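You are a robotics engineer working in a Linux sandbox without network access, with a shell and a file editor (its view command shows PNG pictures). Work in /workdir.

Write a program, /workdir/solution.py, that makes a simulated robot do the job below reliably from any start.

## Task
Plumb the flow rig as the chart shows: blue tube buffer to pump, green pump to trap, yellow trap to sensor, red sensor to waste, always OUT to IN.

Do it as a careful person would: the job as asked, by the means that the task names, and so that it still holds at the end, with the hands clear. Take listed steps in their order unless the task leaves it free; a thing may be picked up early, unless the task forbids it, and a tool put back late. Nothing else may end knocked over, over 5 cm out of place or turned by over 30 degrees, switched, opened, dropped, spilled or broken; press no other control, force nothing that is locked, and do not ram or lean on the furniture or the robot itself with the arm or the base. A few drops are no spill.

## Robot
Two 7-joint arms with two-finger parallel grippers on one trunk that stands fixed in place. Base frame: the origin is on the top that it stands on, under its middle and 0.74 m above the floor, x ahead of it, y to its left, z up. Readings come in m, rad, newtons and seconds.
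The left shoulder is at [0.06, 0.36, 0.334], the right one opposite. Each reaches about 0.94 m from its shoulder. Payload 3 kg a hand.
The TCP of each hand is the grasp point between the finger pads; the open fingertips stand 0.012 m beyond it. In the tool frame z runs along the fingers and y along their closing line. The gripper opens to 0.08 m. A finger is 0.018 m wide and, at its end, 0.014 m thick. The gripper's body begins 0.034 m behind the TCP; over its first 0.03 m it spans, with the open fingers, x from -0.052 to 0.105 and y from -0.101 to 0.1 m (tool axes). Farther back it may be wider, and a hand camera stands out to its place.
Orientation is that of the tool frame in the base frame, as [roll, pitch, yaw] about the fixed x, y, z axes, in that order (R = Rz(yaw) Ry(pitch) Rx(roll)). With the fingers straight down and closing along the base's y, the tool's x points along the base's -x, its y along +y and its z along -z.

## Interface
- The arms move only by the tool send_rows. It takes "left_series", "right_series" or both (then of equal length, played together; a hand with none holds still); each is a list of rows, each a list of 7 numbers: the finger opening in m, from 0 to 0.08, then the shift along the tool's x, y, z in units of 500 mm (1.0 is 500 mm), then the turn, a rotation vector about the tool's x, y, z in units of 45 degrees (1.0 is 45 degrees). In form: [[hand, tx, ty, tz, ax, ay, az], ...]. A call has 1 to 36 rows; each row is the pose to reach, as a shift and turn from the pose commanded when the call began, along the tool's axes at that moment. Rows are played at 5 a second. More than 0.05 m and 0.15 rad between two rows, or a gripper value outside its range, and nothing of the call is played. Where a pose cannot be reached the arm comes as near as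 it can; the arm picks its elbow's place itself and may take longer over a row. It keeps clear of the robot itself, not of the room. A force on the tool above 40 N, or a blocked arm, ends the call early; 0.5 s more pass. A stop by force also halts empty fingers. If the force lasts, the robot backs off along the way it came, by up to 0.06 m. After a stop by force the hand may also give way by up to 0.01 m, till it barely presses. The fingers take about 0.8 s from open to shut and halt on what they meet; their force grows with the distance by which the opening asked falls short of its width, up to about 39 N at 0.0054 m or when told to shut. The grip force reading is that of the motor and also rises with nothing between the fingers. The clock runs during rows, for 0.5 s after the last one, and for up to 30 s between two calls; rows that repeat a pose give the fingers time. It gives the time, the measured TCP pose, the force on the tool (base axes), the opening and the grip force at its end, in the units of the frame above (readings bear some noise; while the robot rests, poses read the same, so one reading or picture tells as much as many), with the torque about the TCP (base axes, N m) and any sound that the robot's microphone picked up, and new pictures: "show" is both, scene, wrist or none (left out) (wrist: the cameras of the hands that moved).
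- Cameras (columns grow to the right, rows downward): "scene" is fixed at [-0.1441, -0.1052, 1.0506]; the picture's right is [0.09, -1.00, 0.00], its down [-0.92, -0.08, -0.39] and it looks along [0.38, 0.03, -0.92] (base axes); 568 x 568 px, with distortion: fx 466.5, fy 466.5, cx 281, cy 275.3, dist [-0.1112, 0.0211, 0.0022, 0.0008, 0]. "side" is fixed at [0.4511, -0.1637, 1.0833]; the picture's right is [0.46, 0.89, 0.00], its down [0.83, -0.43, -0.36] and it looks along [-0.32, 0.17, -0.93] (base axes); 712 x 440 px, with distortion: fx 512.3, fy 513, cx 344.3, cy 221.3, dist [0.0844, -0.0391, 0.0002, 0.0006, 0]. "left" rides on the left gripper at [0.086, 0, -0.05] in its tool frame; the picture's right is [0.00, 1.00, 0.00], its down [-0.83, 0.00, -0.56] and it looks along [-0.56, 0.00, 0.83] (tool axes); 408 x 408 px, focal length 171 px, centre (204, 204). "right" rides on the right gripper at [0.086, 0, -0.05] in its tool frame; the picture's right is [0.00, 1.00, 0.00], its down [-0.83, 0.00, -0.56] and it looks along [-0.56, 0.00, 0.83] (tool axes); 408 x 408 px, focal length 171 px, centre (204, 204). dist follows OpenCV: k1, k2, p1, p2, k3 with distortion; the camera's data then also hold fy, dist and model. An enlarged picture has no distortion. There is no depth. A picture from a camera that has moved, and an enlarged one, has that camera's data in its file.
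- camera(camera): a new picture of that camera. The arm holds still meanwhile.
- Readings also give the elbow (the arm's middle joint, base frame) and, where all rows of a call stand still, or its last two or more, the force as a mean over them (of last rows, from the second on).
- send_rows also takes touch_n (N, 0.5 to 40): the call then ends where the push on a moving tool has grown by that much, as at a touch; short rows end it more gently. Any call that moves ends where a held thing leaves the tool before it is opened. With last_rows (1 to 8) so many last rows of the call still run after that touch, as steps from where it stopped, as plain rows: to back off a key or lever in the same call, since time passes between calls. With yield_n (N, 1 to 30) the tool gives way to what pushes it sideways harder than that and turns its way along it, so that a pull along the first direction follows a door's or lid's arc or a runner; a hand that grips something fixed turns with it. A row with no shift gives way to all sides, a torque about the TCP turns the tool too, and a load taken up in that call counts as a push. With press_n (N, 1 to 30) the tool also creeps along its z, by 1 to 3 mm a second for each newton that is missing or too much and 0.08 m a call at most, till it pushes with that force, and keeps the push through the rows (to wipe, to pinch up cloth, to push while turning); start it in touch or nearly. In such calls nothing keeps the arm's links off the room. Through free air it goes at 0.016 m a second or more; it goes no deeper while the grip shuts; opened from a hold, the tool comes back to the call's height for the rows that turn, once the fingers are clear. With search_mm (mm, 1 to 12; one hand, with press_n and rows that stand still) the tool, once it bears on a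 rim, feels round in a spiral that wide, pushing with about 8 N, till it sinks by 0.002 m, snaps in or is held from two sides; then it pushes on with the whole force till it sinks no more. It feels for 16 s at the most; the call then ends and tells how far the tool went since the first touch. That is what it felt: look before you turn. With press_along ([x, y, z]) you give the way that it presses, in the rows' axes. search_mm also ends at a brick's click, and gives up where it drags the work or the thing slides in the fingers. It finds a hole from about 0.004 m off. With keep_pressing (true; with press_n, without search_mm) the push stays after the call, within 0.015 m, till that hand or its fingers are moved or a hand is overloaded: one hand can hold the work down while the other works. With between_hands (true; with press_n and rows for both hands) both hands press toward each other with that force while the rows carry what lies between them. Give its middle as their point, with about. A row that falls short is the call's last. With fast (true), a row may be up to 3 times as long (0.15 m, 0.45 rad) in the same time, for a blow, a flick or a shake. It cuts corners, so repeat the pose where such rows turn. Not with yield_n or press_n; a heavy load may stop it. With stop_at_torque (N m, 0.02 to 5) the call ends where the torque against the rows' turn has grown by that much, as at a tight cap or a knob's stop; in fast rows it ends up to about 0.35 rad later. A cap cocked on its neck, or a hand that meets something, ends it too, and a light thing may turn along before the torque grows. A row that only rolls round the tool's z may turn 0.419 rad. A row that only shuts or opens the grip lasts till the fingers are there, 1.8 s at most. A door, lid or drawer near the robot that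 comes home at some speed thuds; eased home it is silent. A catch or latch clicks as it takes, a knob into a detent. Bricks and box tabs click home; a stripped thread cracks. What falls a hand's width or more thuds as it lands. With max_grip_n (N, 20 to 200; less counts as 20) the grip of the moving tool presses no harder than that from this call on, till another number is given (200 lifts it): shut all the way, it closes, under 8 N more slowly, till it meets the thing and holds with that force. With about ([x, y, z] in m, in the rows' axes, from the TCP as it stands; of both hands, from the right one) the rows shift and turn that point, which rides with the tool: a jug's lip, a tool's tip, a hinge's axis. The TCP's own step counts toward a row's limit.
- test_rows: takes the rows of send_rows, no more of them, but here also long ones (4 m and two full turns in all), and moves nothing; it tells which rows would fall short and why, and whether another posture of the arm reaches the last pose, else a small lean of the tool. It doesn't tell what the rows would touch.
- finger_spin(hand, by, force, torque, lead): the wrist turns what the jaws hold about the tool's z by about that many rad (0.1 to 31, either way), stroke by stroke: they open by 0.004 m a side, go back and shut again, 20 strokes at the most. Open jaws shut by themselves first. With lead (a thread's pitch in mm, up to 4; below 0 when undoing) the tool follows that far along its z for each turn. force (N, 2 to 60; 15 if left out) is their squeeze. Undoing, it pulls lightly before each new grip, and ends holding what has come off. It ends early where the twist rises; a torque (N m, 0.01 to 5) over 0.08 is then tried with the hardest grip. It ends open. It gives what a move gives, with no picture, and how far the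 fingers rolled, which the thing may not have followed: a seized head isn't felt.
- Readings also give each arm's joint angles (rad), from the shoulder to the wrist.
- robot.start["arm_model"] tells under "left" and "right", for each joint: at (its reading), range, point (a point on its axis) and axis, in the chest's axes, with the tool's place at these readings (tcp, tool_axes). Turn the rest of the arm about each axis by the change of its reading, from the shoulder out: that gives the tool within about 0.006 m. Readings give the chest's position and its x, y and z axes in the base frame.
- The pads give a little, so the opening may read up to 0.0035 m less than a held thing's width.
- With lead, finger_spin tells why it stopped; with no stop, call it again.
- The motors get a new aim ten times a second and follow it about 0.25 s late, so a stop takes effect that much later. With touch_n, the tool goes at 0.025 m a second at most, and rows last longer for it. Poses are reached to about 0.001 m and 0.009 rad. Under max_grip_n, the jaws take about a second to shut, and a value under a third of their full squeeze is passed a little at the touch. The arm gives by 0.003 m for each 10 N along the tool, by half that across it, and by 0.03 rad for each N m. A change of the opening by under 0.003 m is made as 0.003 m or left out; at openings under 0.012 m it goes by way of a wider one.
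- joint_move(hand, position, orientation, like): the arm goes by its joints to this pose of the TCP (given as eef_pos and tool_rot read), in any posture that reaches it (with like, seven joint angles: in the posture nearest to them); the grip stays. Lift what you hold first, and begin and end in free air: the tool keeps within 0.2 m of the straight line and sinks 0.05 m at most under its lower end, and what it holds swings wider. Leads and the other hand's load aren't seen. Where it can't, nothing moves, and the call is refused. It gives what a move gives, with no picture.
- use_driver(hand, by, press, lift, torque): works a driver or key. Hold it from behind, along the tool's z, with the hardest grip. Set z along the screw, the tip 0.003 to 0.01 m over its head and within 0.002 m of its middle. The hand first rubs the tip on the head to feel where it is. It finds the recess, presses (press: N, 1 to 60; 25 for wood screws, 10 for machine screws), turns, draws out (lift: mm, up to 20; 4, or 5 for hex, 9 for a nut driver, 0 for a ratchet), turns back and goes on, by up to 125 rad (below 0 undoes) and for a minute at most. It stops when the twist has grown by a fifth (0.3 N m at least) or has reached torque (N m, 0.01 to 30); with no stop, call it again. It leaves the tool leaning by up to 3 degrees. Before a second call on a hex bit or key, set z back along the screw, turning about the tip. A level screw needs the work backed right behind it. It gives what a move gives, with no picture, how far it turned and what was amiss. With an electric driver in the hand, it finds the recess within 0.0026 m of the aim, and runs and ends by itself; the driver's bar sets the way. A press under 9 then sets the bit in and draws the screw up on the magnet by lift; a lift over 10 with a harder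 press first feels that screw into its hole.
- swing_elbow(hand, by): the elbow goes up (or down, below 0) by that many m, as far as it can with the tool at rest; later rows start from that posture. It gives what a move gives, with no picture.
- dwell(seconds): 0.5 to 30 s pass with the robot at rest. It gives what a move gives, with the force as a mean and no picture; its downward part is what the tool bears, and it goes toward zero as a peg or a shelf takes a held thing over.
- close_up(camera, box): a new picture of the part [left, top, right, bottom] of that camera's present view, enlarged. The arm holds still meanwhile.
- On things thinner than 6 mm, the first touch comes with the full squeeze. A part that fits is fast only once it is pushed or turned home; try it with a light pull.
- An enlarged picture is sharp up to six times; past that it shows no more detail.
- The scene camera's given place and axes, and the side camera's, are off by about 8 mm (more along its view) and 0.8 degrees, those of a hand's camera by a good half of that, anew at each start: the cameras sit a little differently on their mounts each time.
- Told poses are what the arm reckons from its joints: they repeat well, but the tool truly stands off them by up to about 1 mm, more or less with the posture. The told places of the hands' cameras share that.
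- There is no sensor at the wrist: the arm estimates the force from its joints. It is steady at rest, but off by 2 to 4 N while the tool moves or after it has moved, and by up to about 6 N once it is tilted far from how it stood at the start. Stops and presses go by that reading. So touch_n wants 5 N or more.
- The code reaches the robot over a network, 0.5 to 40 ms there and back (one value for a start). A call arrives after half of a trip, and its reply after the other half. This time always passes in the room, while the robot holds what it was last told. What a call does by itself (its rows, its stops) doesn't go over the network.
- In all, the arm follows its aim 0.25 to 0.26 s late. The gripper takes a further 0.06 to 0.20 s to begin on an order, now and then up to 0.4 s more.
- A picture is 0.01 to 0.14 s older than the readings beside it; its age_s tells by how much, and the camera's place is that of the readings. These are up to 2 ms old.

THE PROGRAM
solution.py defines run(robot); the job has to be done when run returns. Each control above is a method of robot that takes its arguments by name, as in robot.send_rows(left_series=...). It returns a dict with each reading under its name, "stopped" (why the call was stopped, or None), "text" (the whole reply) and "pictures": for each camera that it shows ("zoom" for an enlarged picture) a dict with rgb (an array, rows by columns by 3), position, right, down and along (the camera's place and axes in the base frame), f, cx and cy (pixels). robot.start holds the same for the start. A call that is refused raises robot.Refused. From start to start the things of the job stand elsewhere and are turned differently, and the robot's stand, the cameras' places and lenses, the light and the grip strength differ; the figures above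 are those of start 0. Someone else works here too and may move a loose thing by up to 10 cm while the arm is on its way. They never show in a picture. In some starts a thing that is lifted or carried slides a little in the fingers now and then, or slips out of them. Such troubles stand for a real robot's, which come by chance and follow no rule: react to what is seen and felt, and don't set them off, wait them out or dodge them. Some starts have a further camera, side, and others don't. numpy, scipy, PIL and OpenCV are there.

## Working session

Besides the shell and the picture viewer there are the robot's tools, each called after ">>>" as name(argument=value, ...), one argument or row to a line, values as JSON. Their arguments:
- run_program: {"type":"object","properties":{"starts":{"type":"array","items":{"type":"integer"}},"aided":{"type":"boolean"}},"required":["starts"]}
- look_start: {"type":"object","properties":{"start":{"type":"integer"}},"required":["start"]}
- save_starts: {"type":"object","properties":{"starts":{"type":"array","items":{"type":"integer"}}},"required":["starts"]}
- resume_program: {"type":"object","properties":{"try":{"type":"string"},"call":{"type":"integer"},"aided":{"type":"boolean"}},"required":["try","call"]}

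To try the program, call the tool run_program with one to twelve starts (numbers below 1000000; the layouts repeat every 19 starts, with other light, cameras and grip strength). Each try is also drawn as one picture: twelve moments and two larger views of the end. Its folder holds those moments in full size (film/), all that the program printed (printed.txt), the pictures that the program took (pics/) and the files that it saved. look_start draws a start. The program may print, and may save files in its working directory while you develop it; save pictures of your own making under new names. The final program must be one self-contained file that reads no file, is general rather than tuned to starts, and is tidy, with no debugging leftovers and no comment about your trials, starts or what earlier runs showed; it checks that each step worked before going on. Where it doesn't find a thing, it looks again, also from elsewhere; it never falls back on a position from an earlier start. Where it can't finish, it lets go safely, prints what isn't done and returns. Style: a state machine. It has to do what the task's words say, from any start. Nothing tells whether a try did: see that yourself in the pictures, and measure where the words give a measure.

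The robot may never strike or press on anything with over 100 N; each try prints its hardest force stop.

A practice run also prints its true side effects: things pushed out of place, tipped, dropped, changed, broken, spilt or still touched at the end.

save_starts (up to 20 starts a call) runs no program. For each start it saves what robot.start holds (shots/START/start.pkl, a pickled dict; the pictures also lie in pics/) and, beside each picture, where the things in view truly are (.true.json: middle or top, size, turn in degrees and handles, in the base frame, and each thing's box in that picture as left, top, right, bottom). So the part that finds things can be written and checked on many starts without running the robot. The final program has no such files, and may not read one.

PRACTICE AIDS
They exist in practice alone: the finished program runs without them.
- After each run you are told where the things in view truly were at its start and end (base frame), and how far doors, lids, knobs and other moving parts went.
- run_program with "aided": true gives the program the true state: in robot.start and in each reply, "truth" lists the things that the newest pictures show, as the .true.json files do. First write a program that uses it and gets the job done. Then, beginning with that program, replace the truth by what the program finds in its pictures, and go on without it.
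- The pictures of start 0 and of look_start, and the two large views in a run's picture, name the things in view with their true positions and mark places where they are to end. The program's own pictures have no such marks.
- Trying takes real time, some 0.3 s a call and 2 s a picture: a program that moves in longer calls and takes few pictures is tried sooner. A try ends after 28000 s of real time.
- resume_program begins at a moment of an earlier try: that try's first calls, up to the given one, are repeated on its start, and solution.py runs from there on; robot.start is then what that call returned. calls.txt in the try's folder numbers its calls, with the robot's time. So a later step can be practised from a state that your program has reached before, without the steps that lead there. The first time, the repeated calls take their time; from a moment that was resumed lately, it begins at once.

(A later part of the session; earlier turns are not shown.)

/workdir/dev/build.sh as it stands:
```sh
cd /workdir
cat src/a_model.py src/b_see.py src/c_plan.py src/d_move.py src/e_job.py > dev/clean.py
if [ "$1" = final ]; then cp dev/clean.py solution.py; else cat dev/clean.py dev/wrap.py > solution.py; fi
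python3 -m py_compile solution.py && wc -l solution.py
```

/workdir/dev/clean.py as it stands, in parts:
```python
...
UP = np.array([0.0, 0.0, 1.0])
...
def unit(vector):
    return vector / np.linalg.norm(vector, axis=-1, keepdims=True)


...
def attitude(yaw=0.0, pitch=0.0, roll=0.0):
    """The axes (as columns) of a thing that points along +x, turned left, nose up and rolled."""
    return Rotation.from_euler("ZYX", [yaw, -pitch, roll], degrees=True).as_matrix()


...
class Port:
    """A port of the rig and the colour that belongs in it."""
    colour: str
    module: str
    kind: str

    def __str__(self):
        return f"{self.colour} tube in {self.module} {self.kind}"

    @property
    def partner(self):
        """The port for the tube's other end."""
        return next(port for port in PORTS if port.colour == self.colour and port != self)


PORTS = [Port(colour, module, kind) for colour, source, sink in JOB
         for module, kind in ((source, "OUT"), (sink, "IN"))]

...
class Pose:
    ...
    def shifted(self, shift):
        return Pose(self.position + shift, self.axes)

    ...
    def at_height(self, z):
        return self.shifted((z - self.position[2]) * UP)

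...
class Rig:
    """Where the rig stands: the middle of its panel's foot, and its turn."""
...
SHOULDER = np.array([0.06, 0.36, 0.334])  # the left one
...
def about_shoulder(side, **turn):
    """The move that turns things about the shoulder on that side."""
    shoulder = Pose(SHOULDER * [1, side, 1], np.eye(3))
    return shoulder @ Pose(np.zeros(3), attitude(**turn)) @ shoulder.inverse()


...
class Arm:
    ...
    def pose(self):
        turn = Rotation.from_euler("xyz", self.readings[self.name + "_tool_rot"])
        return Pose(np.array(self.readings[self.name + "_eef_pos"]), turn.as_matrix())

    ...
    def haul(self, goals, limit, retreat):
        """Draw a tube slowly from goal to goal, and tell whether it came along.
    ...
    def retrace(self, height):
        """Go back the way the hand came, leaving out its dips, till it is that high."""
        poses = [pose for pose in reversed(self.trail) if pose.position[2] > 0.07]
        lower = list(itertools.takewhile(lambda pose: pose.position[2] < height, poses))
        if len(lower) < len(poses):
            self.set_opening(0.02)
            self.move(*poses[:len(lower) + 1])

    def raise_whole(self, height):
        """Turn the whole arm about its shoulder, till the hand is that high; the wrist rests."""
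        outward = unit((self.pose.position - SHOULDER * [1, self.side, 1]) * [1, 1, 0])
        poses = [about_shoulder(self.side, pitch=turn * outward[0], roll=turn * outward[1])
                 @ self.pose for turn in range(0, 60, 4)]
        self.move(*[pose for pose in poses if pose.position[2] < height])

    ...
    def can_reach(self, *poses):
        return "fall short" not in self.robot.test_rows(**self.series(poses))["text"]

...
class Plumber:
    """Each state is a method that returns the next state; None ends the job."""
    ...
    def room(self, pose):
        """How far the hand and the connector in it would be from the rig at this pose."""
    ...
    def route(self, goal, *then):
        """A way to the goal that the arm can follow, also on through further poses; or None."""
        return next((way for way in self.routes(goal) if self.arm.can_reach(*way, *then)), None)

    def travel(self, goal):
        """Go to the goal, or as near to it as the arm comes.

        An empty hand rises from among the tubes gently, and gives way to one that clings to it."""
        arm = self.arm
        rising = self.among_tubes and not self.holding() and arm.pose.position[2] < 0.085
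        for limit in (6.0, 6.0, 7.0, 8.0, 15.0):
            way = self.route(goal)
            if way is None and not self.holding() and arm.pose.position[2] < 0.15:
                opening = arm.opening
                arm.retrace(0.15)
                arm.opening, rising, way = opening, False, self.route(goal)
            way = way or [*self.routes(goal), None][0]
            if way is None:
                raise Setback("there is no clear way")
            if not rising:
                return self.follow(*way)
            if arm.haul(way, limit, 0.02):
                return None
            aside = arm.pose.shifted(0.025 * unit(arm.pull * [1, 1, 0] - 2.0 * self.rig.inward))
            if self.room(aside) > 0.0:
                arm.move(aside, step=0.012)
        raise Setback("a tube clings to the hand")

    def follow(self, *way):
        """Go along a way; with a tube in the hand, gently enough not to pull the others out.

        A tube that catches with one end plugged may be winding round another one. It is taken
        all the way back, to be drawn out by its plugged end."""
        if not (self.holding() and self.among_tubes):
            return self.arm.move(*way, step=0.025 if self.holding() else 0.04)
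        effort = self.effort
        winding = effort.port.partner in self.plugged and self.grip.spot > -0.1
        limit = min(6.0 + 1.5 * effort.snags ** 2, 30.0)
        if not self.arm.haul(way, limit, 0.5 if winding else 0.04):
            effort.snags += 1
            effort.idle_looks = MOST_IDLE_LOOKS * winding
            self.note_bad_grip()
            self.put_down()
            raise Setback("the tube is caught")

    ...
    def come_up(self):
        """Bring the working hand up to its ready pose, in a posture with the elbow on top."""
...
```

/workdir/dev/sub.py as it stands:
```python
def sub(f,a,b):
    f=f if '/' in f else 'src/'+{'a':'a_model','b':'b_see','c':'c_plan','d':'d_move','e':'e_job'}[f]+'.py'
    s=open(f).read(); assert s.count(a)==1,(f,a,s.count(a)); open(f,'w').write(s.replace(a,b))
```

```bash
cd /workdir; cat > /tmp/e.py <<'EOF'
exec(open('dev/sub.py').read())
sub('e', '''                arm.retrace(0.15)
                arm.opening, rising, way = opening, False, self.route(goal)
''', '''                arm.retrace(0.15)
                self.unfold()
                arm.opening, rising, way = opening, False, self.route(goal)
''')
sub('e', '''    def follow(self, *way):
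''', '''    def unfold(self):
        """A low hand can't rise while its elbow is folded tight: work it outward, step by step."""
        arm = self.arm
        for _ in range(8):
            if arm.pose.position[2] > 0.14 or arm.can_reach(arm.pose.at_height(0.2)):
                return
            steps = [arm.pose.shifted(0.03 * attitude(turn) @ arm.outward + rise * UP)
                     for rise in (0.03, 0.01) for turn in (0, -30, 30, -60, 60)]
            free = (step for step in steps if self.room(step) > 0.003 and arm.can_reach(step))
            step = next(free, None)
            if step is None or not arm.haul([step], 8.0, 0.02):
                return

    def follow(self, *way):
''')
sub('d', '''        outward = unit((self.pose.position - SHOULDER * [1, self.side, 1]) * [1, 1, 0])
        poses = [about_shoulder(self.side, pitch=turn * outward[0], roll=turn * outward[1])
                 @ self.pose for turn in range(0, 60, 4)]
''', '''        x, y, _ = self.outward
        poses = [about_shoulder(self.side, pitch=turn * x, roll=turn * y) @ self.pose
                 for turn in range(0, 60, 4)]
''')
sub('d', '''    @property
    def twisted(self):
''', '''    @property
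    def outward(self):
        """The level direction from the shoulder to the hand."""
        return unit((self.pose.position - SHOULDER * [1, self.side, 1]) * [1, 1, 0])

    @property
    def twisted(self):
''')
EOF
python3 /tmp/e.py; sh dev/build.sh; ls dev; cat dev/x_resume*.py 2>/dev/null | head -60
```

```text
2000 solution.py
ba.py
ba0.pkl
body.py
body2.py
body3.py
build.sh
chk.py
clean.py
col.pkl
col.py
dec.py
e1.py
e10.py
e11.py
e2.py
e3.py
e4.py
e5.py
e6.py
e7.py
e8.py
e9.py
first.py
flip.py
fold.py
g.py
geo.py
gs.py
ik.py
kin.py
lay.py
ld.py
lib.py
mont.py
ov.py
post.py
pr.py
r14.py
reach.py
reachfit.py
seat.py
sh.py
sid.py
slide.py
sub.py
sum.py
t1.py
t2.py
t3.py
t4.py
t5.py
t6.py
t7.py
t8.py
t9.py
t_see.py
top.py
vw.py
wrap.py
x_cycle.py
x_hoist.py
x_hook.py
x_kin.py
x_link.py
x_press.py
x_pull.py
x_reach.py
x_stuck.py
x_up.py
```

```bash
cd /workdir; cat > dev/x_stuck.py <<'EOF'

np.set_printoptions(precision=4, suppress=True, linewidth=200)
def run(robot):
    pl = Plumber(robot)
    arm = pl.arm = pl.arms[0]; readings = arm.readings
    arm.rig = Rig(0.28, 0.05, 0.0, 0.0); pl.plugged = {PORTS[0]}
    send = arm.send
    def show(tag):
        e = Rotation.from_matrix(arm.pose.axes @ np.diag([-1., 1, -1])).as_euler('ZYX', degrees=True) * [1, -1, 1]
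        print(tag, arm.pose.position, np.round(e), np.round(readings['left_joint angles'], 2), readings['left_elbow'], readings['left_contact_force'])
    def send2(*a, **k):
        r = send(*a, **k); show('send'); return r
    arm.send = send2
    arm.opening = 0.08
    pl.come_up(); show('end')
EOF
cat dev/clean.py dev/x_stuck.py > solution.py
```

```text
(no output)
```

>>> resume_program(
  try="052_start2017",
  call=792,
  aided=true,
)

```text
start 2017: the program ran to its end; ended at 776 s after 13 calls; force stops 0; side effects: none; picture: runs/055_start2017/film.png
truly, at the start (base frame, m): yellow tube middle [0.054, 0.146, 0.005]; yellow connector middle [0.151, 0.167, 0.007], turned -99.0 degrees; yellow connector middle [0.164, 0.122, 0.007], turned -92.0 degrees; red tube middle [0.124, 0.156, 0.003]; red connector middle [0.218, 0.208, 0.007], turned -74.0 degrees; red connector middle [0.23, 0.159, 0.007], turned -75.0 degrees; blue tube middle [0.139, -0.094, 0.003]; blue connector middle [0.225, -0.03, 0.007], turned -67.0 degrees; blue connector middle [0.244, -0.076, 0.007], turned -67.0 degrees; green tube middle [0.085, -0.156, 0.004]; green connector middle [0.17, -0.092, 0.007], turned -67.0 degrees; green connector middle [0.19, -0.138, 0.007], turned -66.0 degrees; plumbing chart middle [0.511, 0.031, 0.133], turned -93.0 degrees
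truly, at the end (base frame, m): yellow tube middle [0.374, -0.373, 0.005]; yellow connector middle [0.413, -0.461, 0.009], turned -175.0 degrees; yellow connector middle [0.38, -0.483, 0.007], turned -165.0 degrees; red tube middle [0.401, 0.447, 0.004]; red connector middle [0.294, 0.504, 0.007], turned 49.0 degrees; blue tube middle [0.194, 0.225, 0.014]; blue connector middle [0.228, 0.08, 0.007], turned 76.0 degrees; green tube middle [0.18, 0.103, 0.003]; green connector middle [0.268, 0.21, 0.007], turned -47.0 degrees; green connector middle [0.266, 0.001, 0.007], turned -127.0 degrees; plumbing chart middle [0.511, 0.031, 0.133], turned -93.0 degrees
send [0.2173 0.0684 0.0681] [-15.   7.  -0.] [-0.55  0.61  1.32  2.81 -1.55  0.64  1.92] [0.2711, 0.3949, 0.5809] [-0.7, -0.5, 0.6]
send [0.2173 0.0687 0.0681] [-15.   7.  -0.] [-0.55  0.61  1.32  2.81 -1.55  0.64  1.92] [0.2711, 0.3949, 0.5809] [-0.7, -0.5, 0.4]
send [ 0.2518 -0.0202  0.29  ] [-0. -0.  0.] [ 0.92 -0.32  0.18  2.52  0.07  0.94  1.05] [0.0348, 0.3689, 0.6599] [-0.5, 1.0, -0.5]
end [ 0.2518 -0.0202  0.29  ] [-0. -0.  0.] [ 0.92 -0.32  0.18  2.52  0.07  0.94  1.05] [0.0348, 0.3689, 0.6599] [-0.5, 1.0, -0.5]
```

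```bash
cd /workdir; sh dev/build.sh; awk 'length>100' dev/clean.py
```

```text
2000 solution.py
        The first push is straight and lets the port guide the nose; later ones feel for the hole."""
```

```bash
cd /workdir; cat > /tmp/e.py <<'EOF'
exec(open('dev/sub.py').read())
sub('e', 'The first push is straight and lets the port guide the nose; later ones feel for the hole.', 'The first push lets the port guide the nose; later ones feel round for the hole.')
EOF
python3 /tmp/e.py; sh dev/build.sh; awk 'length>100' dev/clean.py; python3 -c "print([(s, s%19) for s in range(2100,2124)])"
```

```text
2000 solution.py
[(2100, 10), (2101, 11), (2102, 12), (2103, 13), (2104, 14), (2105, 15), (2106, 16), (2107, 17), (2108, 18), (2109, 0), (2110, 1), (2111, 2), (2112, 3), (2113, 4), (2114, 5), (2115, 6), (2116, 7), (2117, 8), (2118, 9), (2119, 10), (2120, 11), (2121, 12), (2122, 13), (2123, 14)]
```

>>> run_program(
  starts=[2100,2101,2102,2103,2104,2105,2106,2107,2108,2109,2110,2111],
  aided=true,
)

```text
start 2100: the program ran to its end; ended at 662 s after 468 calls; force stops 0; side effects: none; picture: runs/056_start2100/film.png
truly, at the start (base frame, m): yellow tube middle [0.155, 0.105, 0.003]; yellow connector middle [0.225, 0.185, 0.007], turned -56.0 degrees; yellow connector middle [0.255, 0.145, 0.007], turned -55.0 degrees; red tube middle [0.072, 0.091, 0.005]; red connector middle [0.177, 0.071, 0.007], turned -110.0 degrees; red connector middle [0.165, 0.057, 0.007], turned -97.0 degrees; blue tube middle [0.123, -0.019, 0.003]; blue connector middle [0.221, -0.057, 0.007], turned -122.0 degrees; blue connector middle [0.195, -0.099, 0.007], turned -127.0 degrees; green tube middle [0.141, -0.197, 0.003]; green connector middle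 [0.248, -0.203, 0.007], turned -106.0 degrees; green connector middle [0.234, -0.251, 0.007], turned -106.0 degrees; plumbing chart middle [0.514, 0.004, 0.133], turned -90.0 degrees
truly, at the end (base frame, m): yellow tube middle [0.176, 0.003, 0.026]; yellow connector middle [0.269, 0.086, 0.047], turned -91.0 degrees; yellow connector middle [0.269, -0.086, 0.047], turned -91.0 degrees; red tube middle [0.171, -0.183, 0.022]; red connector middle [0.269, -0.138, 0.047], turned -90.0 degrees; red connector middle [0.269, -0.224, 0.047], turned -90.0 degrees; blue tube middle [0.18, 0.126, 0.024]; blue connector middle [0.269, 0.224, 0.047], turned -89.0 degrees; blue connector middle [0.269, 0.026, 0.047], turned -90.0 degrees; green tube middle [0.175, 0.056, 0.025]; green connector middle [0.269, 0.138, 0.047], turned -90.0 degrees; green connector middle [0.269, -0.026, 0.047], turned -90.0 degrees
All four tubes are plugged in.
0:svtP 1:svtP 2:svtP 3:svtLsvtP 4:svtSsvtFP 5:svtP 6:svtPI 7:svtLsvtSsvtFP

start 2101: the program ran to its end; ended at 1056 s after 752 calls; force stops 0; side effects: none; picture: runs/056_start2101/film.png
truly, at the start (base frame, m): yellow tube middle [0.096, 0.152, 0.005]; yellow connector middle [0.165, 0.233, 0.007], turned -54.0 degrees; yellow connector middle [0.194, 0.194, 0.007], turned -53.0 degrees; red tube middle [0.105, 0.141, 0.005]; red connector middle [0.204, 0.102, 0.007], turned -126.0 degrees; red connector middle [0.174, 0.059, 0.007], turned -125.0 degrees; blue tube middle [0.058, -0.087, 0.004]; blue connector middle [0.14, -0.018, 0.007], turned -63.0 degrees; blue connector middle [0.162, -0.063, 0.007], turned -63.0 degrees; green tube middle [0.14, -0.117, 0.003]; green connector middle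 [0.246, -0.13, 0.007], turned -110.0 degrees; green connector middle [0.229, -0.177, 0.007], turned -110.0 degrees; plumbing chart middle [0.508, -0.004, 0.133], turned -91.0 degrees
truly, at the end (base frame, m): yellow tube middle [0.179, -0.002, 0.024]; yellow connector middle [0.269, 0.086, 0.047], turned -90.0 degrees; yellow connector middle [0.269, -0.086, 0.047], turned -90.0 degrees; red tube middle [0.169, -0.187, 0.028]; red connector middle [0.269, -0.138, 0.047], turned -90.0 degrees; red connector middle [0.269, -0.224, 0.047], turned -90.0 degrees; blue tube middle [0.18, 0.125, 0.025]; blue connector middle [0.269, 0.224, 0.047], turned -90.0 degrees; blue connector middle [0.269, 0.026, 0.047], turned -90.0 degrees; green tube middle [0.175, 0.057, 0.025]; green connector middle [0.269, 0.138, 0.047], turned -90.0 degrees; green connector middle [0.269, -0.026, 0.047], turned -90.0 degrees
All four tubes are plugged in.
0:svtLvtPPLsvtP 1:svtP 2:svtP 3:svtLsvtP 4:svtSsvtFLvtLsvtP 5:svtP 6:svtLsvtPI 7:svsvsvssvsvsvsvsvsvsvtFLsvtLsvtLsvtP

start 2102: the program ran to its end; ended at 715 s after 486 calls; force stops 0; side effects: none; picture: runs/056_start2102/film.png
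truly, at the start (base frame, m): yellow tube middle [0.109, 0.169, 0.003]; yellow connector middle [0.215, 0.185, 0.007], turned -95.0 degrees; yellow connector middle [0.21, 0.135, 0.007], turned -95.0 degrees; red tube middle [0.14, 0.003, 0.003]; red connector middle [0.217, 0.077, 0.007], turned -60.0 degrees; red connector middle [0.242, 0.033, 0.007], turned -60.0 degrees; blue tube middle [0.079, -0.122, 0.003]; blue connector middle [0.154, -0.046, 0.007], turned -58.0 degrees; blue connector middle [0.18, -0.088, 0.007], turned -58.0 degrees; green tube middle [0.135, -0.218, 0.003]; green connector middle [0.24, -0.234, 0.007], turned -112.0 degrees; green connector middle [0.221, -0.28, 0.007], turned -112.0 degrees; plumbing chart middle [0.514, 0.0, 0.133], turned -87.0 degrees
truly, at the end (base frame, m): yellow tube middle [0.176, 0.003, 0.026]; yellow connector middle [0.269, 0.086, 0.047], turned -90.0 degrees; yellow connector middle [0.269, -0.086, 0.047], turned -90.0 degrees; red tube middle [0.171, -0.183, 0.022]; red connector middle [0.269, -0.138, 0.047], turned -90.0 degrees; red connector middle [0.269, -0.224, 0.047], turned -90.0 degrees; blue tube middle [0.18, 0.126, 0.024]; blue connector middle [0.269, 0.224, 0.047], turned -90.0 degrees; blue connector middle [0.269, 0.026, 0.047], turned -91.0 degrees; green tube middle [0.175, 0.056, 0.025]; green connector middle [0.269, 0.138, 0.047], turned -90.0 degrees; green connector middle [0.269, -0.026, 0.047], turned -90.0 degrees
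All four tubes are plugged in.
0:svtLvtP 1:svtP 2:svtP 3:svtLsvtP 4:svtSsvtFP 5:svtP 6:svtLsvtPI 7:svtSsvtFP

start 2103: the program ran to its end; ended at 726 s after 491 calls; force stops 0; side effects: none; picture: runs/056_start2103/film.png
truly, at the start (base frame, m): yellow tube middle [0.151, 0.178, 0.003]; yellow connector middle [0.254, 0.206, 0.007], turned -88.0 degrees; yellow connector middle [0.255, 0.156, 0.007], turned -88.0 degrees; red tube middle [0.149, 0.007, 0.003]; red connector middle [0.229, 0.076, 0.007], turned -69.0 degrees; red connector middle [0.257, 0.026, 0.007], turned -66.0 degrees; blue tube middle [0.142, -0.011, 0.006]; blue connector middle [0.25, -0.016, 0.007], turned -104.0 degrees; blue connector middle [0.233, -0.063, 0.007], turned -105.0 degrees; green tube middle [0.084, -0.134, 0.003]; green connector middle [0.188, -0.158, 0.007], turned -117.0 degrees; green connector middle [0.166, -0.203, 0.007], turned -117.0 degrees; plumbing chart middle [0.528, -0.038, 0.133], turned -91.0 degrees
truly, at the end (base frame, m): yellow tube middle [0.176, 0.0, 0.027]; yellow connector middle [0.269, 0.086, 0.047], turned -90.0 degrees; yellow connector middle [0.269, -0.086, 0.047], turned -90.0 degrees; red tube middle [0.171, -0.181, 0.023]; red connector middle [0.269, -0.138, 0.047], turned -90.0 degrees; red connector middle [0.269, -0.224, 0.047], turned -90.0 degrees; blue tube middle [0.181, 0.127, 0.024]; blue connector middle [0.269, 0.224, 0.047], turned -90.0 degrees; blue connector middle [0.269, 0.026, 0.047], turned -90.0 degrees; green tube middle [0.175, 0.056, 0.025]; green connector middle [0.269, 0.138, 0.047], turned -90.0 degrees; green connector middle [0.269, -0.026, 0.047], turned -90.0 degrees
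All four tubes are plugged in.
0:svtP 1:svtP 2:svtP 3:svtLsvtP 4:svtSsvtFP 5:svtP 6:svtLsvtLsvtPI 7:svtSsvtFP

start 2104: the program ran to its end; ended at 787 s after 515 calls; force stops 0; side effects: none; picture: runs/056_start2104/film.png
truly, at the start (base frame, m): yellow tube middle [0.08, 0.19, 0.004]; yellow connector middle [0.175, 0.243, 0.007], turned -72.0 degrees; yellow connector middle [0.182, 0.199, 0.007], turned -70.0 degrees; red tube middle [0.123, 0.137, 0.004]; red connector middle [0.222, 0.161, 0.007], turned -95.0 degrees; red connector middle [0.23, 0.109, 0.007], turned -91.0 degrees; blue tube middle [0.067, -0.118, 0.003]; blue connector middle [0.151, -0.053, 0.007], turned -66.0 degrees; blue connector middle [0.172, -0.099, 0.007], turned -66.0 degrees; green tube middle [0.137, -0.152, 0.003]; green connector middle [0.239, -0.11, 0.007], turned -95.0 degrees; green connector middle [0.235, -0.16, 0.007], turned -95.0 degrees; plumbing chart middle [0.507, -0.003, 0.133], turned -91.0 degrees
truly, at the end (base frame, m): yellow tube middle [0.176, 0.002, 0.024]; yellow connector middle [0.269, 0.086, 0.047], turned -90.0 degrees; yellow connector middle [0.269, -0.086, 0.047], turned -90.0 degrees; red tube middle [0.17, -0.184, 0.026]; red connector middle [0.269, -0.224, 0.047], turned 90.0 degrees; red connector middle [0.269, -0.138, 0.047], turned 90.0 degrees; blue tube middle [0.18, 0.125, 0.025]; blue connector middle [0.269, 0.224, 0.047], turned -90.0 degrees; blue connector middle [0.269, 0.026, 0.047], turned -90.0 degrees; green tube middle [0.176, 0.048, 0.025]; green connector middle [0.269, 0.138, 0.047], turned -90.0 degrees; green connector middle [0.269, -0.026, 0.047], turned -90.0 degrees
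All four tubes are plugged in.
0:svtLvtP 1:svtP 2:svtLsvtP 3:svtP 4:svtSsvtFLvtP 5:svtP 6:svtPI 7:svtSsvtFLsvtP

start 2105: the program ran to its end; ended at 684 s after 456 calls; force stops 0; side effects: none; picture: runs/056_start2105/film.png
truly, at the start (base frame, m): yellow tube middle [0.134, 0.146, 0.005]; yellow connector middle [0.229, 0.199, 0.007], turned -73.0 degrees; yellow connector middle [0.238, 0.149, 0.007], turned -74.0 degrees; red tube middle [0.099, 0.075, 0.004]; red connector middle [0.2, 0.053, 0.007], turned -118.0 degrees; red connector middle [0.185, 0.009, 0.007], turned -115.0 degrees; blue tube middle [0.121, -0.09, 0.003]; blue connector middle [0.228, -0.082, 0.007], turned -99.0 degrees; blue connector middle [0.22, -0.131, 0.007], turned -99.0 degrees; green tube middle [0.009, -0.2, 0.003]; green connector middle [0.097, -0.139, 0.007], turned -69.0 degrees; green connector middle [0.114, -0.186, 0.007], turned -69.0 degrees; plumbing chart middle [0.526, 0.012, 0.133], turned -89.0 degrees
truly, at the end (base frame, m): yellow tube middle [0.176, 0.001, 0.026]; yellow connector middle [0.269, 0.086, 0.047], turned -90.0 degrees; yellow connector middle [0.269, -0.086, 0.047], turned -90.0 degrees; red tube middle [0.171, -0.184, 0.022]; red connector middle [0.269, -0.138, 0.047], turned -90.0 degrees; red connector middle [0.269, -0.224, 0.047], turned -90.0 degrees; blue tube middle [0.18, 0.125, 0.024]; blue connector middle [0.269, 0.224, 0.047], turned -89.0 degrees; blue connector middle [0.269, 0.026, 0.047], turned -90.0 degrees; green tube middle [0.175, 0.056, 0.025]; green connector middle [0.269, 0.138, 0.047], turned -90.0 degrees; green connector middle [0.269, -0.026, 0.047], turned -90.0 degrees
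All four tubes are plugged in.
0:svtP 1:svtP 2:svtP 3:svtLvtP 4:svtSsvtFP 5:svtP 6:svtLsvtPI 7:svtSsvtFP

start 2106: the program ran to its end; ended at 772 s after 544 calls; force stops 0; side effects: none; picture: runs/056_start2106/film.png
truly, at the start (base frame, m): yellow tube middle [0.077, 0.197, 0.004]; yellow connector middle [0.174, 0.243, 0.007], turned -77.0 degrees; yellow connector middle [0.181, 0.2, 0.007], turned -75.0 degrees; red tube middle [0.144, 0.163, 0.003]; red connector middle [0.25, 0.175, 0.007], turned -96.0 degrees; red connector middle [0.244, 0.126, 0.007], turned -97.0 degrees; blue tube middle [0.117, 0.069, 0.003]; blue connector middle [0.223, 0.057, 0.007], turned -110.0 degrees; blue connector middle [0.206, 0.01, 0.007], turned -110.0 degrees; green tube middle [0.137, -0.192, 0.003]; green connector middle [0.243, -0.196, 0.007], turned -106.0 degrees; green connector middle [0.23, -0.244, 0.007], turned -106.0 degrees; plumbing chart middle [0.517, 0.011, 0.133], turned -86.0 degrees
truly, at the end (base frame, m): yellow tube middle [0.177, 0.005, 0.023]; yellow connector middle [0.269, 0.086, 0.047], turned -90.0 degrees; yellow connector middle [0.269, -0.086, 0.047], turned -91.0 degrees; red tube middle [0.171, -0.183, 0.022]; red connector middle [0.269, -0.138, 0.047], turned -89.0 degrees; red connector middle [0.269, -0.224, 0.047], turned -90.0 degrees; blue tube middle [0.18, 0.124, 0.025]; blue connector middle [0.269, 0.224, 0.047], turned -90.0 degrees; blue connector middle [0.269, 0.026, 0.047], turned -90.0 degrees; green tube middle [0.175, 0.056, 0.025]; green connector middle [0.269, 0.138, 0.047], turned -90.0 degrees; green connector middle [0.269, -0.026, 0.047], turned -90.0 degrees
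All four tubes are plugged in.
0:svtP 1:svtP 2:svtPP 3:svtLsvtP 4:svtSsvtFP 5:svtP 6:svtLsvtPI 7:svtSsvtFLsvtP

start 2107: the program ran to its end; ended at 785 s after 529 calls; force stops 3, the hardest at 40 N; side effects: none; picture: runs/056_start2107/film.png
truly, at the start (base frame, m): yellow tube middle [0.062, 0.147, 0.003]; yellow connector middle [0.135, 0.224, 0.007], turned -57.0 degrees; yellow connector middle [0.162, 0.182, 0.007], turned -57.0 degrees; red tube middle [0.157, 0.076, 0.003]; red connector middle [0.262, 0.062, 0.007], turned -111.0 degrees; red connector middle [0.244, 0.015, 0.007], turned -111.0 degrees; blue tube middle [0.154, -0.076, 0.003]; blue connector middle [0.25, -0.03, 0.007], turned -78.0 degrees; blue connector middle [0.26, -0.079, 0.007], turned -78.0 degrees; green tube middle [0.076, -0.188, 0.003]; green connector middle [0.162, -0.125, 0.007], turned -67.0 degrees; green connector middle [0.181, -0.171, 0.007], turned -67.0 degrees; plumbing chart middle [0.512, -0.054, 0.133], turned -90.0 degrees
truly, at the end (base frame, m): yellow tube middle [0.178, 0.004, 0.023]; yellow connector middle [0.269, 0.086, 0.047], turned -90.0 degrees; yellow connector middle [0.269, -0.086, 0.047], turned -90.0 degrees; red tube middle [0.171, -0.182, 0.022]; red connector middle [0.269, -0.138, 0.047], turned -90.0 degrees; red connector middle [0.269, -0.224, 0.047], turned -90.0 degrees; blue tube middle [0.18, 0.126, 0.025]; blue connector middle [0.269, 0.224, 0.047], turned -90.0 degrees; blue connector middle [0.269, 0.026, 0.047], turned -90.0 degrees; green tube middle [0.175, 0.056, 0.025]; green connector middle [0.269, 0.138, 0.047], turned -90.0 degrees; green connector middle [0.269, -0.026, 0.047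], turned -90.0 degrees
press: stopped in row 4 (right hand): the force on the tool passed its limit at 40 N (the readings are from after the stop); the commanded pose is now the measured one
press: stopped in row 3 (right hand): the force on the tool passed its limit at 40 N (the readings are from after the stop); the commanded pose is now the measured one
fetch: stopped in row 6 (left hand): the held thing left the tool; the commanded pose is now the measured one
All four tubes are plugged in.
0:svtPPLsvtP 1:svtP 2:svtP 3:svtLsvtP! 4:svtSsvtFP! 5:svtP 6:svtLsvtPI 7:svtSsvtF!svtFP

start 2108: the program ran to its end; ended at 759 s after 533 calls; force stops 0; side effects: none; picture: runs/056_start2108/film.png
truly, at the start (base frame, m): yellow tube middle [0.019, 0.139, 0.003]; yellow connector middle [0.117, 0.181, 0.007], turned -80.0 degrees; yellow connector middle [0.125, 0.132, 0.007], turned -80.0 degrees; red tube middle [0.145, 0.04, 0.003]; red connector middle [0.222, 0.113, 0.007], turned -60.0 degrees; red connector middle [0.247, 0.07, 0.007], turned -60.0 degrees; blue tube middle [0.076, -0.116, 0.004]; blue connector middle [0.146, -0.036, 0.006], turned -55.0 degrees; blue connector middle [0.175, -0.077, 0.007], turned -55.0 degrees; green tube middle [0.107, -0.163, 0.004]; green connector middle [0.207, -0.201, 0.007], turned -124.0 degrees; green connector middle [0.179, -0.242, 0.007], turned -124.0 degrees; plumbing chart middle [0.517, -0.01, 0.133], turned -93.0 degrees
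truly, at the end (base frame, m): yellow tube middle [0.176, 0.003, 0.025]; yellow connector middle [0.269, 0.086, 0.047], turned -89.0 degrees; yellow connector middle [0.269, -0.086, 0.047], turned -91.0 degrees; red tube middle [0.171, -0.182, 0.023]; red connector middle [0.269, -0.138, 0.047], turned -90.0 degrees; red connector middle [0.269, -0.224, 0.047], turned -90.0 degrees; blue tube middle [0.18, 0.12, 0.024]; blue connector middle [0.269, 0.224, 0.047], turned -90.0 degrees; blue connector middle [0.269, 0.026, 0.047], turned -91.0 degrees; green tube middle [0.183, 0.071, 0.036]; green connector middle [0.269, 0.138, 0.047], turned -90.0 degrees; green connector middle [0.269, -0.026, 0.047], turned 90.0 degrees
All four tubes are plugged in.
0:svtLvtP 1:svtP 2:svsvtP 3:svsvtsvtLsvtP 4:svtSsvtFP 5:svtP 6:svtLsvtPI 7:svtSsvtFP

start 2109: the program ran to its end; ended at 705 s after 480 calls; force stops 0; side effects: none; picture: runs/056_start2109/film.png
truly, at the start (base frame, m): yellow tube middle [0.148, 0.188, 0.003]; yellow connector middle [0.249, 0.223, 0.007], turned -84.0 degrees; yellow connector middle [0.254, 0.173, 0.007], turned -84.0 degrees; red tube middle [0.149, 0.017, 0.003]; red connector middle [0.247, 0.064, 0.007], turned -75.0 degrees; red connector middle [0.253, 0.018, 0.007], turned -75.0 degrees; blue tube middle [0.14, -0.062, 0.003]; blue connector middle [0.248, -0.047, 0.007], turned -92.0 degrees; blue connector middle [0.239, -0.093, 0.007], turned -94.0 degrees; green tube middle [0.035, -0.101, 0.004]; green connector middle [0.134, -0.059, 0.007], turned -80.0 degrees; green connector middle [0.141, -0.112, 0.007], turned -82.0 degrees; plumbing chart middle [0.519, 0.045, 0.133], turned -86.0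 degrees
truly, at the end (base frame, m): yellow tube middle [0.179, 0.006, 0.023]; yellow connector middle [0.269, 0.086, 0.047], turned -90.0 degrees; yellow connector middle [0.269, -0.086, 0.047], turned -91.0 degrees; red tube middle [0.171, -0.181, 0.023]; red connector middle [0.269, -0.138, 0.047], turned -90.0 degrees; red connector middle [0.269, -0.224, 0.047], turned -90.0 degrees; blue tube middle [0.18, 0.125, 0.024]; blue connector middle [0.269, 0.224, 0.047], turned -90.0 degrees; blue connector middle [0.269, 0.026, 0.047], turned -90.0 degrees; green tube middle [0.175, 0.056, 0.025]; green connector middle [0.269, 0.138, 0.047], turned -90.0 degrees; green connector middle [0.269, -0.026, 0.047], turned -90.0 degrees
All four tubes are plugged in.
0:svtP 1:svtP 2:svtP 3:svtLvtP 4:svtSsvtFLsvtP 5:svtP 6:svtLsvtPI 7:svtSsvtFP

start 2110: the program ran to its end; ended at 800 s after 558 calls; force stops 0; side effects: none; picture: runs/056_start2110/film.png
truly, at the start (base frame, m): yellow tube middle [0.069, 0.117, 0.004]; yellow connector middle [0.142, 0.193, 0.007], turned -60.0 degrees; yellow connector middle [0.17, 0.155, 0.007], turned -57.0 degrees; red tube middle [0.132, 0.077, 0.003]; red connector middle [0.232, 0.041, 0.007], turned -123.0 degrees; red connector middle [0.204, -0.001, 0.007], turned -123.0 degrees; blue tube middle [0.156, -0.051, 0.003]; blue connector middle [0.26, -0.076, 0.007], turned -117.0 degrees; blue connector middle [0.237, -0.121, 0.007], turned -117.0 degrees; green tube middle [0.113, -0.227, 0.003]; green connector middle [0.215, -0.199, 0.007], turned -88.0 degrees; green connector middle [0.217, -0.249, 0.007], turned -88.0 degrees; plumbing chart middle [0.517, -0.031, 0.133], turned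 -88.0 degrees
truly, at the end (base frame, m): yellow tube middle [0.178, 0.005, 0.023]; yellow connector middle [0.269, 0.086, 0.047], turned -90.0 degrees; yellow connector middle [0.269, -0.086, 0.047], turned -91.0 degrees; red tube middle [0.171, -0.188, 0.022]; red connector middle [0.269, -0.138, 0.047], turned -91.0 degrees; red connector middle [0.269, -0.224, 0.047], turned -90.0 degrees; blue tube middle [0.18, 0.125, 0.025]; blue connector middle [0.269, 0.224, 0.047], turned -90.0 degrees; blue connector middle [0.269, 0.026, 0.047], turned -90.0 degrees; green tube middle [0.175, 0.056, 0.025]; green connector middle [0.269, 0.138, 0.047], turned -89.0 degrees; green connector middle [0.269, -0.026, 0.047], turned -90.0 degrees
carry: stopped in row 5 (right hand): the held thing left the tool; the commanded pose is now the measured one
aim: stopped in row 5 (left hand): the held thing left the tool; the commanded pose is now the measured one
All four tubes are plugged in.
0:svt!svtP 1:svtP 2:svtP 3:svtLsvtPP 4:svtSsvtFP 5:svtLsvtP 6:svtLsvtPI 7:svtSsvtFP!svtP

start 2111: the program ran to its end; ended at 694 s after 487 calls; force stops 2, the hardest at 40 N; side effects: none; picture: runs/056_start2111/film.png
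truly, at the start (base frame, m): yellow tube middle [0.024, 0.2, 0.003]; yellow connector middle [0.131, 0.192, 0.007], turned -108.0 degrees; yellow connector middle [0.115, 0.145, 0.007], turned -108.0 degrees; red tube middle [0.125, 0.006, 0.005]; red connector middle [0.214, 0.067, 0.007], turned -71.0 degrees; red connector middle [0.231, 0.014, 0.007], turned -70.0 degrees; blue tube middle [0.137, 0.01, 0.004]; blue connector middle [0.238, -0.027, 0.006], turned -124.0 degrees; blue connector middle [0.209, -0.068, 0.006], turned -123.0 degrees; green tube middle [0.059, -0.181, 0.003]; green connector middle [0.162, -0.155, 0.007], turned -90.0 degrees; green connector middle [0.163, -0.205, 0.007], turned -90.0 degrees; plumbing chart middle [0.522, -0.006, 0.133], turned -88.0 degrees
truly, at the end (base frame, m): yellow tube middle [0.176, 0.003, 0.026]; yellow connector middle [0.269, 0.086, 0.047], turned -90.0 degrees; yellow connector middle [0.269, -0.086, 0.047], turned -90.0 degrees; red tube middle [0.17, -0.183, 0.023]; red connector middle [0.269, -0.138, 0.047], turned -90.0 degrees; red connector middle [0.269, -0.224, 0.047], turned -90.0 degrees; blue tube middle [0.18, 0.125, 0.025]; blue connector middle [0.269, 0.224, 0.047], turned -90.0 degrees; blue connector middle [0.269, 0.026, 0.047], turned -90.0 degrees; green tube middle [0.175, 0.056, 0.025]; green connector middle [0.269, 0.138, 0.047], turned -90.0 degrees; green connector middle [0.269, -0.026, 0.047], turned -90.0 degrees
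press: stopped in row 4 (right hand): the force on the tool passed its limit at 40 N (the readings are from after the stop); the commanded pose is now the measured one
press: stopped in row 5 (right hand): the force on the tool passed its limit at 40 N (the readings are from after the stop); the commanded pose is now the measured one
All four tubes are plugged in.
0:svtLsvtP 1:svtP 2:svtP 3:svtLsvtP! 4:svtSsvtFP! 5:svtP 6:svtPI 7:svtSsvtFLvtP
```

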